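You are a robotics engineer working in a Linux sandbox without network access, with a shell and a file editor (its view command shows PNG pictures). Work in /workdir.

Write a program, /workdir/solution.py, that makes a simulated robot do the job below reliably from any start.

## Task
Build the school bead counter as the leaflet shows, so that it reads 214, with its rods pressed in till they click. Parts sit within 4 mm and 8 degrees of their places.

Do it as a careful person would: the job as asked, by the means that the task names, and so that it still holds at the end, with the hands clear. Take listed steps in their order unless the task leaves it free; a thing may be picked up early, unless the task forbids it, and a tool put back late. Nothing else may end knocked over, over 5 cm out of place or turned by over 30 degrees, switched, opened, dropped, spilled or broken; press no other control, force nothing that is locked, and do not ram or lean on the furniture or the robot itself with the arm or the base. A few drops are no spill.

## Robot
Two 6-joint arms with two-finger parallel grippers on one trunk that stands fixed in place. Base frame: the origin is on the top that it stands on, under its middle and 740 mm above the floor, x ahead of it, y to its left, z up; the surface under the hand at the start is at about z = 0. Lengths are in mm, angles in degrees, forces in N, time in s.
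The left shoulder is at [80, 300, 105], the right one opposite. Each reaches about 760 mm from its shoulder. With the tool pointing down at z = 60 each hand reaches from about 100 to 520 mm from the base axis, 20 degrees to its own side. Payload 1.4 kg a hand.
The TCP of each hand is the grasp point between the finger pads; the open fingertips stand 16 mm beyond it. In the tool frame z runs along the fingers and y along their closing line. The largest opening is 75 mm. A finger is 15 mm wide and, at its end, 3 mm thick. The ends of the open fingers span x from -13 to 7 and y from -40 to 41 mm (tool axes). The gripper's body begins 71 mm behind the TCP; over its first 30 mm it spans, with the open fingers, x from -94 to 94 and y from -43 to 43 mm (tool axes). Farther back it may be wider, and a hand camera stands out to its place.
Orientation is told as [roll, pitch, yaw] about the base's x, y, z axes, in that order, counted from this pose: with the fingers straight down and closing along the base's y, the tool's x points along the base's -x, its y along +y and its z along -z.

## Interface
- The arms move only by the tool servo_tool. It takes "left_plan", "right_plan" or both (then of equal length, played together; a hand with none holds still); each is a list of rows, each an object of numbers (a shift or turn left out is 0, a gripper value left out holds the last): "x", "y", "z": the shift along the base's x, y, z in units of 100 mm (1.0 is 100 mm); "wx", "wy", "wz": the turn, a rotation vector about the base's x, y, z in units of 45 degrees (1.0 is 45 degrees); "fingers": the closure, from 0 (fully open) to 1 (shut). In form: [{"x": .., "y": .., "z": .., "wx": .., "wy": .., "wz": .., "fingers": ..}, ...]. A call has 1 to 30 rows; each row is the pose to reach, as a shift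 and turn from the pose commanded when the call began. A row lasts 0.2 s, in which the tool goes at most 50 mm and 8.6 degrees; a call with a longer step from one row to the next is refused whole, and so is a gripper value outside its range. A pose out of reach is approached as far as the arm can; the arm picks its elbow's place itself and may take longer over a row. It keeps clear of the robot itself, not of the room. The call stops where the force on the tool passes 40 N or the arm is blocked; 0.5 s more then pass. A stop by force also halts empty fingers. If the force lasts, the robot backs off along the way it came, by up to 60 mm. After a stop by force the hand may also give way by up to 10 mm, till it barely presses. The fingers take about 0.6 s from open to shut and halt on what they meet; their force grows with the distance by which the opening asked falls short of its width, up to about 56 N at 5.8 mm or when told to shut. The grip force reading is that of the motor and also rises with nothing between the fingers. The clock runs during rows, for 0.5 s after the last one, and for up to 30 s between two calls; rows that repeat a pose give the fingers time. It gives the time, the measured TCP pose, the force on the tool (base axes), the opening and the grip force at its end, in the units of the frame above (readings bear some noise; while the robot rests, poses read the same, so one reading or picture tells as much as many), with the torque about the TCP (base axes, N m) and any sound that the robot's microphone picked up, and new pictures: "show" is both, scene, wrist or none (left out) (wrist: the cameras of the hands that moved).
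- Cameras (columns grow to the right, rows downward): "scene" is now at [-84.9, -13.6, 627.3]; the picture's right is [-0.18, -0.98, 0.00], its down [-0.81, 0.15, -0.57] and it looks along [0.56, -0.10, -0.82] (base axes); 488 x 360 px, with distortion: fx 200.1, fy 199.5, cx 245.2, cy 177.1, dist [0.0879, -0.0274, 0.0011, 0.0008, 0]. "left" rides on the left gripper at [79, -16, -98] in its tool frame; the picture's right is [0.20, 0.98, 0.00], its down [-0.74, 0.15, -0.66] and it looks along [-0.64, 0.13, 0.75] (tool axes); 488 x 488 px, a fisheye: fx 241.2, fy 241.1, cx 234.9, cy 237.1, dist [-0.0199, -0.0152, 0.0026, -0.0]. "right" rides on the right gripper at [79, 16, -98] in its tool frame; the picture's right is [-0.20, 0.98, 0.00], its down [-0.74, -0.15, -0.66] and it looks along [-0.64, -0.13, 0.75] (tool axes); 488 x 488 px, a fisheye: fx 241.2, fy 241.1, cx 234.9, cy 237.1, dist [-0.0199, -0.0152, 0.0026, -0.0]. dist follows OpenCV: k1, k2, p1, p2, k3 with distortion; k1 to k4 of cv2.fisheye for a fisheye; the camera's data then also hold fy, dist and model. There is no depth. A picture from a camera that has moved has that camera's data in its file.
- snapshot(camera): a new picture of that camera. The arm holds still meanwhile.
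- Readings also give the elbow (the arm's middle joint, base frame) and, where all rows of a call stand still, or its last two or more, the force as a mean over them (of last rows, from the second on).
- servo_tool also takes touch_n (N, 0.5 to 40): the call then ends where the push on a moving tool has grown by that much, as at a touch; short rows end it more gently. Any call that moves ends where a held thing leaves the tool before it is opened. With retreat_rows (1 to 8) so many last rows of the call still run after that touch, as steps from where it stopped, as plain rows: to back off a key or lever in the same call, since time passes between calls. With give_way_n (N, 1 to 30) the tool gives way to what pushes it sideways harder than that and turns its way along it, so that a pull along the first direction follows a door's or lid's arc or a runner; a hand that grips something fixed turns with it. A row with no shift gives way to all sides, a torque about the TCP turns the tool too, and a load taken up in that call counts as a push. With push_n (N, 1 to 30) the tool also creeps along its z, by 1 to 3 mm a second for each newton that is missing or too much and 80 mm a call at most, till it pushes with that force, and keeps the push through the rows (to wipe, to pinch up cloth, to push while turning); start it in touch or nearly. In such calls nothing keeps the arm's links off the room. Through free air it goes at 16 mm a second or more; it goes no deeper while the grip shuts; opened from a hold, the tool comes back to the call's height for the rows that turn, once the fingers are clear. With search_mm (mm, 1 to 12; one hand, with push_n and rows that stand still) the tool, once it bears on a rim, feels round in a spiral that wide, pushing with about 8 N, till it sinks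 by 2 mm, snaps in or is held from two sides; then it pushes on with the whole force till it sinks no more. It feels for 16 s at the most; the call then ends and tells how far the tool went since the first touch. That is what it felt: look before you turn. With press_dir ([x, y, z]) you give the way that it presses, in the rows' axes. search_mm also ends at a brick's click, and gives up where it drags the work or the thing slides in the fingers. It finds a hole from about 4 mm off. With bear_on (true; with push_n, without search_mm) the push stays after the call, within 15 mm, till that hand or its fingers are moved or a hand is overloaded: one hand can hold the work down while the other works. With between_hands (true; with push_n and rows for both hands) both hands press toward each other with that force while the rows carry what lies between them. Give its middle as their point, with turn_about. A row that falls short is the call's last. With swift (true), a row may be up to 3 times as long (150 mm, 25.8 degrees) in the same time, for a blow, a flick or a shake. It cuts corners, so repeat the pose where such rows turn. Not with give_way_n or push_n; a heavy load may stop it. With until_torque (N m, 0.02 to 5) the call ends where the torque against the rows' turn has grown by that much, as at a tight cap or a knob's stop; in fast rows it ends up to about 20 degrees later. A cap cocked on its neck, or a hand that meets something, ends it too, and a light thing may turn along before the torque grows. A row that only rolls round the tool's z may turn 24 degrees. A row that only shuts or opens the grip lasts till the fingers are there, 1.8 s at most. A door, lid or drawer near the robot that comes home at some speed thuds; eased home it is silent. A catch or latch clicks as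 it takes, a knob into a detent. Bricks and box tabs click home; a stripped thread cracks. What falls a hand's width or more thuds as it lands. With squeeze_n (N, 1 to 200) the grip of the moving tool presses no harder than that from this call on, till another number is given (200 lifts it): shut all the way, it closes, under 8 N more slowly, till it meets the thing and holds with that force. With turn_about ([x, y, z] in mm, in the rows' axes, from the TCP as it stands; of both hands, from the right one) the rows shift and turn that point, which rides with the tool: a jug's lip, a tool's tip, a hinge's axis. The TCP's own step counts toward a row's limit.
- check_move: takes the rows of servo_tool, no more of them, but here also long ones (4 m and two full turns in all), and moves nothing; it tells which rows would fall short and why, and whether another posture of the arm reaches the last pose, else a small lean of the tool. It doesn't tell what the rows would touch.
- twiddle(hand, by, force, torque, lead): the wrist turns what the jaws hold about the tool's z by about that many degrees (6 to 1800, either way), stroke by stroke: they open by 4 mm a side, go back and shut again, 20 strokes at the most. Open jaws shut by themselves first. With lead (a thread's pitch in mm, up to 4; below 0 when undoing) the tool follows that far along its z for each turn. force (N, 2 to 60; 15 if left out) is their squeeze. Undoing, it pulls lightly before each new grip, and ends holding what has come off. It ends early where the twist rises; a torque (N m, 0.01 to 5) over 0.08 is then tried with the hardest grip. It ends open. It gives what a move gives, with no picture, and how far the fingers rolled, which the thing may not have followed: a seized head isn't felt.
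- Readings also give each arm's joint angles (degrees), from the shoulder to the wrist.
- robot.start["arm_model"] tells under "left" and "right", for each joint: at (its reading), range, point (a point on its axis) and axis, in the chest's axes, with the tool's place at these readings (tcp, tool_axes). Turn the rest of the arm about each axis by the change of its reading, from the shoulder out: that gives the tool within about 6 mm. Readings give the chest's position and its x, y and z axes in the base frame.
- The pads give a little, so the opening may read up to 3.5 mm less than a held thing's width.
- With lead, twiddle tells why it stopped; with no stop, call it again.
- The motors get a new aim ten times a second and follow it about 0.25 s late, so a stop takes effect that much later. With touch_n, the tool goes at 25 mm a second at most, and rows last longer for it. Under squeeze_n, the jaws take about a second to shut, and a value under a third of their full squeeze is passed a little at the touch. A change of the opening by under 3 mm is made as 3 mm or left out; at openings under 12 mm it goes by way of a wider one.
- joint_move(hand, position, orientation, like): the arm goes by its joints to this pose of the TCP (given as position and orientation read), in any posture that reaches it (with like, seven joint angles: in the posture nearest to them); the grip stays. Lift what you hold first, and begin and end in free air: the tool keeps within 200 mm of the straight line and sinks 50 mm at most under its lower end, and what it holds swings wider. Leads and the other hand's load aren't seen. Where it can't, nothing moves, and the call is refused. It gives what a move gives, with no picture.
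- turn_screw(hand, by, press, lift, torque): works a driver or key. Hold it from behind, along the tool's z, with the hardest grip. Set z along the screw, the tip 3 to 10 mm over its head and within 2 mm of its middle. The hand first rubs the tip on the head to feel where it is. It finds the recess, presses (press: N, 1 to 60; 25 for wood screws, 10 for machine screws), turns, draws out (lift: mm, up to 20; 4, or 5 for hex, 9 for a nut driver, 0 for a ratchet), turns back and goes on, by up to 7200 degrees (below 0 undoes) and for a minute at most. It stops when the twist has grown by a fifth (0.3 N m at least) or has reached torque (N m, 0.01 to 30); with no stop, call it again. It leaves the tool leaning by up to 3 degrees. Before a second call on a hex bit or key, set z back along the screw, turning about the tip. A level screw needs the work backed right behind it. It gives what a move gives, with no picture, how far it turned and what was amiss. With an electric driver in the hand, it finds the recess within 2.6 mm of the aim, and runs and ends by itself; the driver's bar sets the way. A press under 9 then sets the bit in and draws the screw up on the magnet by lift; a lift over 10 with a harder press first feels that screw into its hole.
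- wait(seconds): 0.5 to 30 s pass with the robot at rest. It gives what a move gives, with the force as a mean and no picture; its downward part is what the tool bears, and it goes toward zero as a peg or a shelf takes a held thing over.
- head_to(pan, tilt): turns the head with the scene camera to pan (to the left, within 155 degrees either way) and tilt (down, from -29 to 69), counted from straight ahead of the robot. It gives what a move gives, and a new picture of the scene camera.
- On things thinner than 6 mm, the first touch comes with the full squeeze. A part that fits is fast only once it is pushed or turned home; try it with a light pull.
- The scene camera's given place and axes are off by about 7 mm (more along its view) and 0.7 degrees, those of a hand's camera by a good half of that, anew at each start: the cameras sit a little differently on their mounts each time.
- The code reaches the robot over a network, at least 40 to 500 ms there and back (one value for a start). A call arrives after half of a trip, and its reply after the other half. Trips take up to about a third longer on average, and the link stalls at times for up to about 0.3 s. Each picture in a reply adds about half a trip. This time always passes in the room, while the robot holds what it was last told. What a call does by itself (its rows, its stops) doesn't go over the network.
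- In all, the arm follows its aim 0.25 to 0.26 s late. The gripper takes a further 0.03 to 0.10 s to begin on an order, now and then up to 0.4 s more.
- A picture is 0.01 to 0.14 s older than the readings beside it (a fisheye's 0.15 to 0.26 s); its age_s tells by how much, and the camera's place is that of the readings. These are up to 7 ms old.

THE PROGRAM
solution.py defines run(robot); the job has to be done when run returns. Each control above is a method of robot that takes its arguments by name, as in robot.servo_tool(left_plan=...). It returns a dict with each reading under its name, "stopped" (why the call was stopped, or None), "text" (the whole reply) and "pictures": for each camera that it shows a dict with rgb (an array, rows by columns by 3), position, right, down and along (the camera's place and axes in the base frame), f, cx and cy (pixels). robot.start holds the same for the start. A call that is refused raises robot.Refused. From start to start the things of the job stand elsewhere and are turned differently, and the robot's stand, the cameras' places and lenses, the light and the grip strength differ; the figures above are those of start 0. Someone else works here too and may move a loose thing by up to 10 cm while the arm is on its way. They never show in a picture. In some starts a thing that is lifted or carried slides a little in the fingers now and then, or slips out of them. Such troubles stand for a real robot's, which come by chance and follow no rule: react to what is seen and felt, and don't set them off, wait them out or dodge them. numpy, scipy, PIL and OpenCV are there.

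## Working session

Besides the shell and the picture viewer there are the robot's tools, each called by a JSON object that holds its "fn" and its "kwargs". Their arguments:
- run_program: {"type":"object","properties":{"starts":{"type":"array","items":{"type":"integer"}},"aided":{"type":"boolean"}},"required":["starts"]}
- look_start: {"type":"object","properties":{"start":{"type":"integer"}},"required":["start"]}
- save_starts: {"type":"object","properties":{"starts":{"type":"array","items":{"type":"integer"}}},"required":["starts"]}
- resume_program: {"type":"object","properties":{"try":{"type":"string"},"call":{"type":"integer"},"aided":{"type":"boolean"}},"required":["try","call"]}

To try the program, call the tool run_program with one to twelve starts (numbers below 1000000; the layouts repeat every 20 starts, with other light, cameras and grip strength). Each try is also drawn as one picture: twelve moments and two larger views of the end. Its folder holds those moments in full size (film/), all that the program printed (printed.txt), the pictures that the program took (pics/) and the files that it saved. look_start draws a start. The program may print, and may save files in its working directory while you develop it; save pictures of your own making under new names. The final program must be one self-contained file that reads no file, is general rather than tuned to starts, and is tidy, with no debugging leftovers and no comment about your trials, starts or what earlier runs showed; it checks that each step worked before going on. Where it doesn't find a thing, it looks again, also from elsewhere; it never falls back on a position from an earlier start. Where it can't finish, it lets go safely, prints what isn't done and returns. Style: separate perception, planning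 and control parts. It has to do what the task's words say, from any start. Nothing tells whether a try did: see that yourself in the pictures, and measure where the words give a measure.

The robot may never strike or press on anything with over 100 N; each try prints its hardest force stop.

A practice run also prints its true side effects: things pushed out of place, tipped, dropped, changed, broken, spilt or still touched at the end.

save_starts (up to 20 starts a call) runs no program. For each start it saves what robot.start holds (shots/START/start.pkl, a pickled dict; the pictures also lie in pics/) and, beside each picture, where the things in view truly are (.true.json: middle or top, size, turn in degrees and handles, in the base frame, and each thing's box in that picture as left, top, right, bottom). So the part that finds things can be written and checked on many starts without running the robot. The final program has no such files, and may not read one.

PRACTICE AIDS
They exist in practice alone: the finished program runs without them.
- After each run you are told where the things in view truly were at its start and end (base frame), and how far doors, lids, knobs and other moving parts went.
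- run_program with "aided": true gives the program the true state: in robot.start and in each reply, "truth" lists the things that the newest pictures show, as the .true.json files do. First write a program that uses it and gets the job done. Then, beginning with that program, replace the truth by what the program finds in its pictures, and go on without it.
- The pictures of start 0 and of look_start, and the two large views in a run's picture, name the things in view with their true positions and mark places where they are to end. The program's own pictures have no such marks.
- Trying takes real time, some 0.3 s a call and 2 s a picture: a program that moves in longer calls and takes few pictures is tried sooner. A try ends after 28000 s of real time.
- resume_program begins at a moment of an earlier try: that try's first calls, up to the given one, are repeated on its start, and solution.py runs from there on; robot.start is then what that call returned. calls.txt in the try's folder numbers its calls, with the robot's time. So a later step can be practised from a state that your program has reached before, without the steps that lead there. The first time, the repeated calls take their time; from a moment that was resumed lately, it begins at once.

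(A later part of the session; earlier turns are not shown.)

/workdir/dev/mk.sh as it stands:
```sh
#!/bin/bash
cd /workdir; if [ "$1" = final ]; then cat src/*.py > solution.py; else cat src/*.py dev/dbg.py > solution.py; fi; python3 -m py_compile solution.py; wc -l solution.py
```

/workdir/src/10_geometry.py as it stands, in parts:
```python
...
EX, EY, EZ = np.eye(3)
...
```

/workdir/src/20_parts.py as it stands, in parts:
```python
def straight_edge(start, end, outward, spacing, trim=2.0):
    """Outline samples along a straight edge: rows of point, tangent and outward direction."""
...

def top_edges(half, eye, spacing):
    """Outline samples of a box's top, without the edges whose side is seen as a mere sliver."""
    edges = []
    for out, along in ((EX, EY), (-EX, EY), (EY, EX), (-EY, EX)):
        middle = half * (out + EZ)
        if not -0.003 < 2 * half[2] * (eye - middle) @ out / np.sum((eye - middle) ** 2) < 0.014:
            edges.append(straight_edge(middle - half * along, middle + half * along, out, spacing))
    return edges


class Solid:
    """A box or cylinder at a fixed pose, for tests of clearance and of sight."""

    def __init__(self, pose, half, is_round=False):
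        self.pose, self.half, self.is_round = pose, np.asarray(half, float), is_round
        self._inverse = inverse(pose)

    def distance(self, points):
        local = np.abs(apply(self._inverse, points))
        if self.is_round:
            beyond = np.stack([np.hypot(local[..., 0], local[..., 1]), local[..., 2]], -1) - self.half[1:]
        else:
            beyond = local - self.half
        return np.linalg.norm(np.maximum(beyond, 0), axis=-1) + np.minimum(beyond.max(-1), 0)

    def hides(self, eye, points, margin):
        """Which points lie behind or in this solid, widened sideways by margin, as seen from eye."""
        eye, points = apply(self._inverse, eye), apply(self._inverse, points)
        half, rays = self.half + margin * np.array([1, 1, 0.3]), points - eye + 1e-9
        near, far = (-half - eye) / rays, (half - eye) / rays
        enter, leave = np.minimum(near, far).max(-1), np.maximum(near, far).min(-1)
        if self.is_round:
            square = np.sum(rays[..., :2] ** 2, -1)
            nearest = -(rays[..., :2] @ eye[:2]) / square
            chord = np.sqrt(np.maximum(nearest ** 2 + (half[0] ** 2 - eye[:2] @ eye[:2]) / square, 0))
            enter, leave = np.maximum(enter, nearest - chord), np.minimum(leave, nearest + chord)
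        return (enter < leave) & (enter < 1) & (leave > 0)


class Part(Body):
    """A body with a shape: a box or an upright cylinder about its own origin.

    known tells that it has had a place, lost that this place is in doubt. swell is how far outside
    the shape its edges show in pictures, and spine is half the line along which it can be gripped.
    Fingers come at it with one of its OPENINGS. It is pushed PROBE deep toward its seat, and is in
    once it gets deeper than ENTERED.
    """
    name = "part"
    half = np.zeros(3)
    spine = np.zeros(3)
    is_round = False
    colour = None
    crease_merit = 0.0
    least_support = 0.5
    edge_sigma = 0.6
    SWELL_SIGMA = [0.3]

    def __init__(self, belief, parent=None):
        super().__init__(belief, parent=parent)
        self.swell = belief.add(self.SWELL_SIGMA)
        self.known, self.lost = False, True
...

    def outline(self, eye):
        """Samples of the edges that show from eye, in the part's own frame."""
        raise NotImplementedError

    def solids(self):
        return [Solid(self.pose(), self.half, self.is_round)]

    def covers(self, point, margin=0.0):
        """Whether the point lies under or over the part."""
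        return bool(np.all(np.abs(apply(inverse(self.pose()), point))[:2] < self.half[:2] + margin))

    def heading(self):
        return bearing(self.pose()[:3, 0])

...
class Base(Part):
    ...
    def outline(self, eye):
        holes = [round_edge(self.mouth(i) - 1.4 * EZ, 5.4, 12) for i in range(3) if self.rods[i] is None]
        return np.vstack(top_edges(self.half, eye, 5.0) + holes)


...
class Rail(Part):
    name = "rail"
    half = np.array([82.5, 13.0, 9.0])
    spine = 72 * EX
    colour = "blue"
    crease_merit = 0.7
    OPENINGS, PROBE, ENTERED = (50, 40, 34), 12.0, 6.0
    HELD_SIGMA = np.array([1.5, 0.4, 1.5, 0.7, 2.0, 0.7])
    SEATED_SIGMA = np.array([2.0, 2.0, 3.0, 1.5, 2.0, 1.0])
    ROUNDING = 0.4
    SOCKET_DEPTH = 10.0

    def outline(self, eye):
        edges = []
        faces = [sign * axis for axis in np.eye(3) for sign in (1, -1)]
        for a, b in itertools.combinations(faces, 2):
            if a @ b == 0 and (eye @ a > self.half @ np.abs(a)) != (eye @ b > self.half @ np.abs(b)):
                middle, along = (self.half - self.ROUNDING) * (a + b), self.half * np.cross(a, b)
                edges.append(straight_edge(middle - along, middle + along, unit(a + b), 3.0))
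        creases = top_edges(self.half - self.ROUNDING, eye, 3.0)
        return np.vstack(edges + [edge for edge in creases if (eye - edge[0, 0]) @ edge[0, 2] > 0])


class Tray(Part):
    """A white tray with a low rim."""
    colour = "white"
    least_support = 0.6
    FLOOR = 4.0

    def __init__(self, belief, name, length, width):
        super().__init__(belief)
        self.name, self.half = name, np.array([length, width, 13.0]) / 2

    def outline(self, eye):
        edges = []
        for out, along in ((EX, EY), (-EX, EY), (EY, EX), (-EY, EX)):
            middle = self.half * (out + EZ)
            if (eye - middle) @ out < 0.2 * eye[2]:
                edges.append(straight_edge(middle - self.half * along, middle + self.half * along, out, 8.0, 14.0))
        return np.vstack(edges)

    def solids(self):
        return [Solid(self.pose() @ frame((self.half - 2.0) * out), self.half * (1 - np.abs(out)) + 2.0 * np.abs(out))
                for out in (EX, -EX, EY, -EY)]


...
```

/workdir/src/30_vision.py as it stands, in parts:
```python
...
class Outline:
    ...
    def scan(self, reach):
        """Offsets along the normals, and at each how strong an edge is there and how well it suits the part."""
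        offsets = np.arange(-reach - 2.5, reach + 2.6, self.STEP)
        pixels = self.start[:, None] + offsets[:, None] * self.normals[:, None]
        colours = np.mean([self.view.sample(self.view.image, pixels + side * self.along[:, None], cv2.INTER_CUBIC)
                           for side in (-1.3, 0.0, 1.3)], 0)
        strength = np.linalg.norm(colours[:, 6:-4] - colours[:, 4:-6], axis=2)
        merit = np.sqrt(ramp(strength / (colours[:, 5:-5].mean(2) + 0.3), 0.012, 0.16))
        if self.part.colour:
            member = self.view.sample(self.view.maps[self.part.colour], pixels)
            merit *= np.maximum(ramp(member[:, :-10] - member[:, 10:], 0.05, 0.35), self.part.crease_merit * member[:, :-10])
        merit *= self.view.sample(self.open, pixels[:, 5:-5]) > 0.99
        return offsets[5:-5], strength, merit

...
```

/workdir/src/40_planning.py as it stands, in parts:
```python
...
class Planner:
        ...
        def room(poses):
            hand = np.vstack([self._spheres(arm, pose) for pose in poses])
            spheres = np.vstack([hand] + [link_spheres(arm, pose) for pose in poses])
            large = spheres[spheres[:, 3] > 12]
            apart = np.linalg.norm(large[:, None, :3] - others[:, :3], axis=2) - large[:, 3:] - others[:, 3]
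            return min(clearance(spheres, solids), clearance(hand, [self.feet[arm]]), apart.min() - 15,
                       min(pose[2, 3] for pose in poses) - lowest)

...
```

View /workdir/view/a.png

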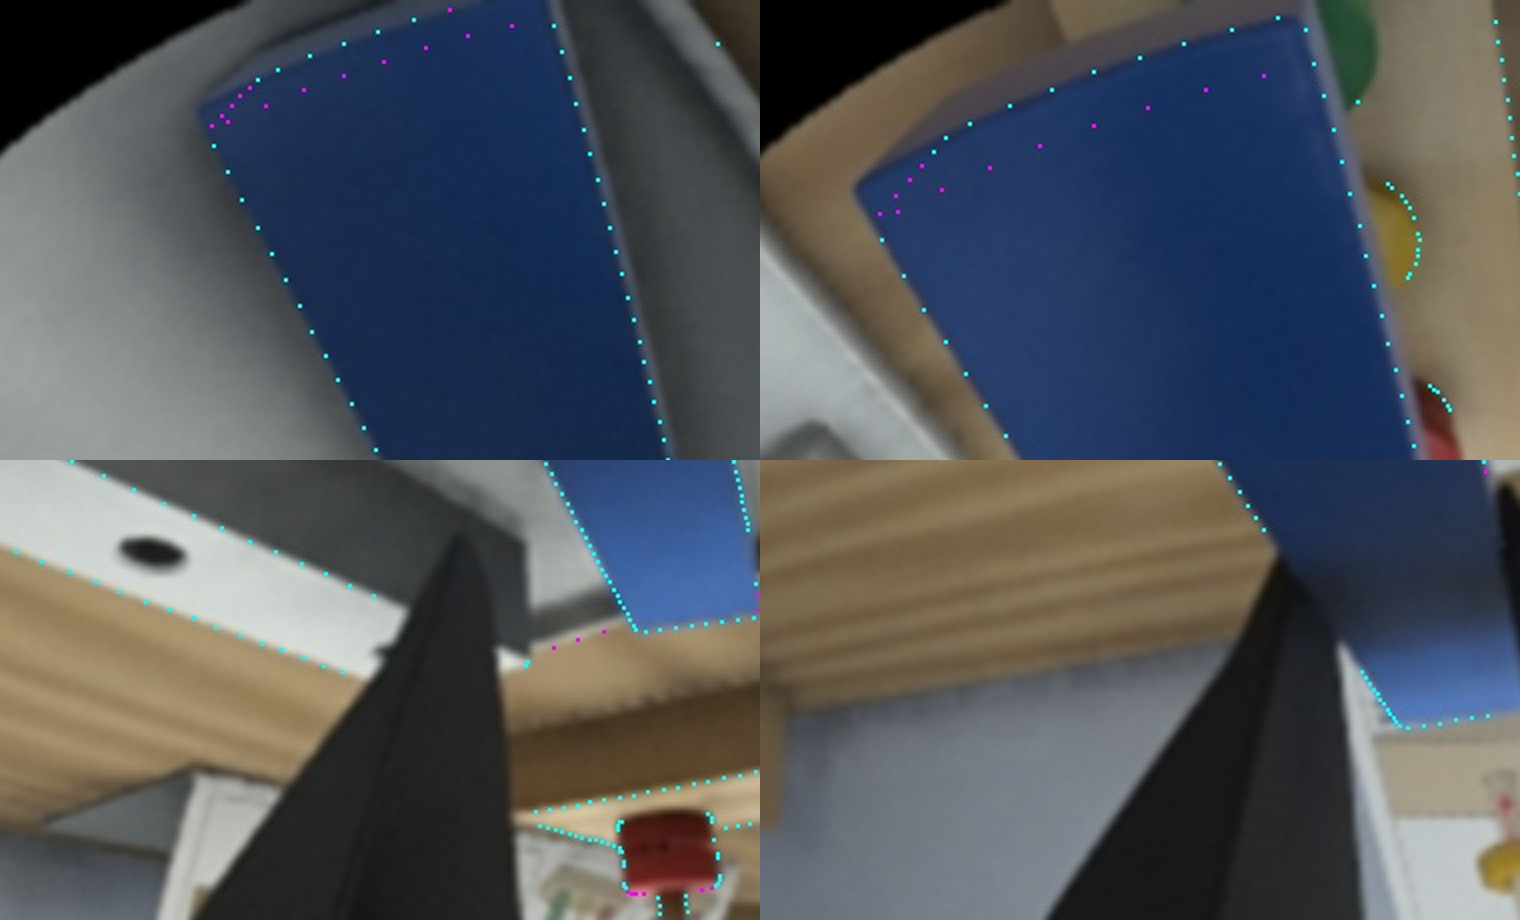

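```bash
cd /workdir; python3 - <<'E'
def sub(f,a,b):
    s=open(f).read();assert s.count(a)==1,(f,a,s.count(a));open(f,'w').write(s.replace(a,b))
P='/workdir/src/20_parts.py';V='/workdir/src/30_vision.py'
s=open(P).read();a=s.index('    def outline(self, eye):\n        edges = []\n        faces =');b=s.index('class Tray(')
s=s[:a]+'''    def outline(self, eye):
        """The edges of the top, and the lower edges of the sides that show broadly: at a slant these mirror the room."""
        edges, half = [], self.half - self.ROUNDING
        for out, along in SIDES:
            middle = half * (out + EZ)
            edges.append(straight_edge(middle - half * along, middle + half * along, out, 2.0 + 2.0 * along[0]))
            if side_angle(half, out, eye) > 0.025:
                middle = half * (out - EZ)
                edges.append(straight_edge(middle - half * along, middle + half * along, out, 3.0 + 3.0 * along[0]))
        return np.vstack(edges)


'''+s[b:]
a=s.index('def top_edges(');b=s.index('class Solid:')
s=s[:a]+'''def side_angle(half, out, eye):
    """The angle (rad) under which the height of a box's side shows from eye; below 0 where it faces away."""
    sight = eye - half * (out + EZ)
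    return 2 * half[2] * (sight @ out) / (sight @ sight)


def top_edges(half, eye, spacing):
    """Outline samples of a box's top, without the edges whose side is seen as a mere sliver."""
    return [straight_edge(half * (out + EZ - along), half * (out + EZ + along), out, spacing)
            for out, along in SIDES if not -0.003 < side_angle(half, out, eye) < 0.014]


'''+s[b:]
s='SIDES = ((EX, EY), (-EX, EY), (EY, EX), (-EY, EX))\n\n\n'+s.lstrip('\n')
s=s.replace('for out, along in ((EX, EY), (-EX, EY), (EY, EX), (-EY, EX)):','for out, along in SIDES:')
s=s.replace('''    crease_merit = 0.7
''','''    stray_merit = 0.7
''').replace("    crease_merit = 0.0","    stray_merit = 0.0")
s=s.replace('''    the shape its edges show in pictures, and spine''','''    the shape its edges show in pictures, stray_merit what an edge counts that doesn't bound its
    colour, and spine''')
open(P,'w').write('\n\n'+s)
sub(V,"self.part.crease_merit * member[:, :-10])","self.part.stray_merit)")
E
tail -c 300 src/10_geometry.py | cat -A | tail -4; head -5 src/20_parts.py; cd dev; python3 rp.py 011_start3 340 560 346 357 402 426 | sed -E 's/ B[0-9][^ ]* .*\| B/ | B/'
```

```text
        twists[:, self.block] = np.hstack([shift_twists(axes), turn_twists(axes, self.position())])$
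        return twists$
$
$


SIDES = ((EX, EY), (-EX, EY), (EY, EX), (-EY, EX))


[344]  | RL e[11.   6.5  0. ]
[346]  | RL e[10.7  6.   0. ]
[348] grasped
[353]  | B e[11.4  5.8  0. ] | RL e[13.3  5.5  0.7] [-0.7  0.5 -0.8  0.3  0.1  0.6]
[355]  | B e[11.4  5.7  0. ] | RL e[12.1  5.6  1.1] [-0.7  0.6 -1.   0.3  0.1  0.7]
[357]  | B e[11.5  5.9  0. ] | RL e[12.   6.1  1.2] [-0.8  0.6 -1.1  0.2  0.1  0.7]
[402]  | B e[11.7  5.8  0. ] | RL e[12.9  5.4  1. ] [-1.9  0.4 -4.  -0.3  6.4  0.5]
[495]  | B e[12.   5.6  0. ] | RL e[13.9  5.8  1.3] [-2.8  0.3 -5.6  0.1 10.8  0.2]
```

```bash
cd /workdir; python3 - <<'E'
import glob
for f in sorted(glob.glob('/workdir/src/*.py')):
    s=open(f).read().strip('\n')+'\n'
    open(f,'w').write(s if '10_' in f else '\n\n'+s)
E
dev/mk.sh
```

```text
2303 solution.py
```

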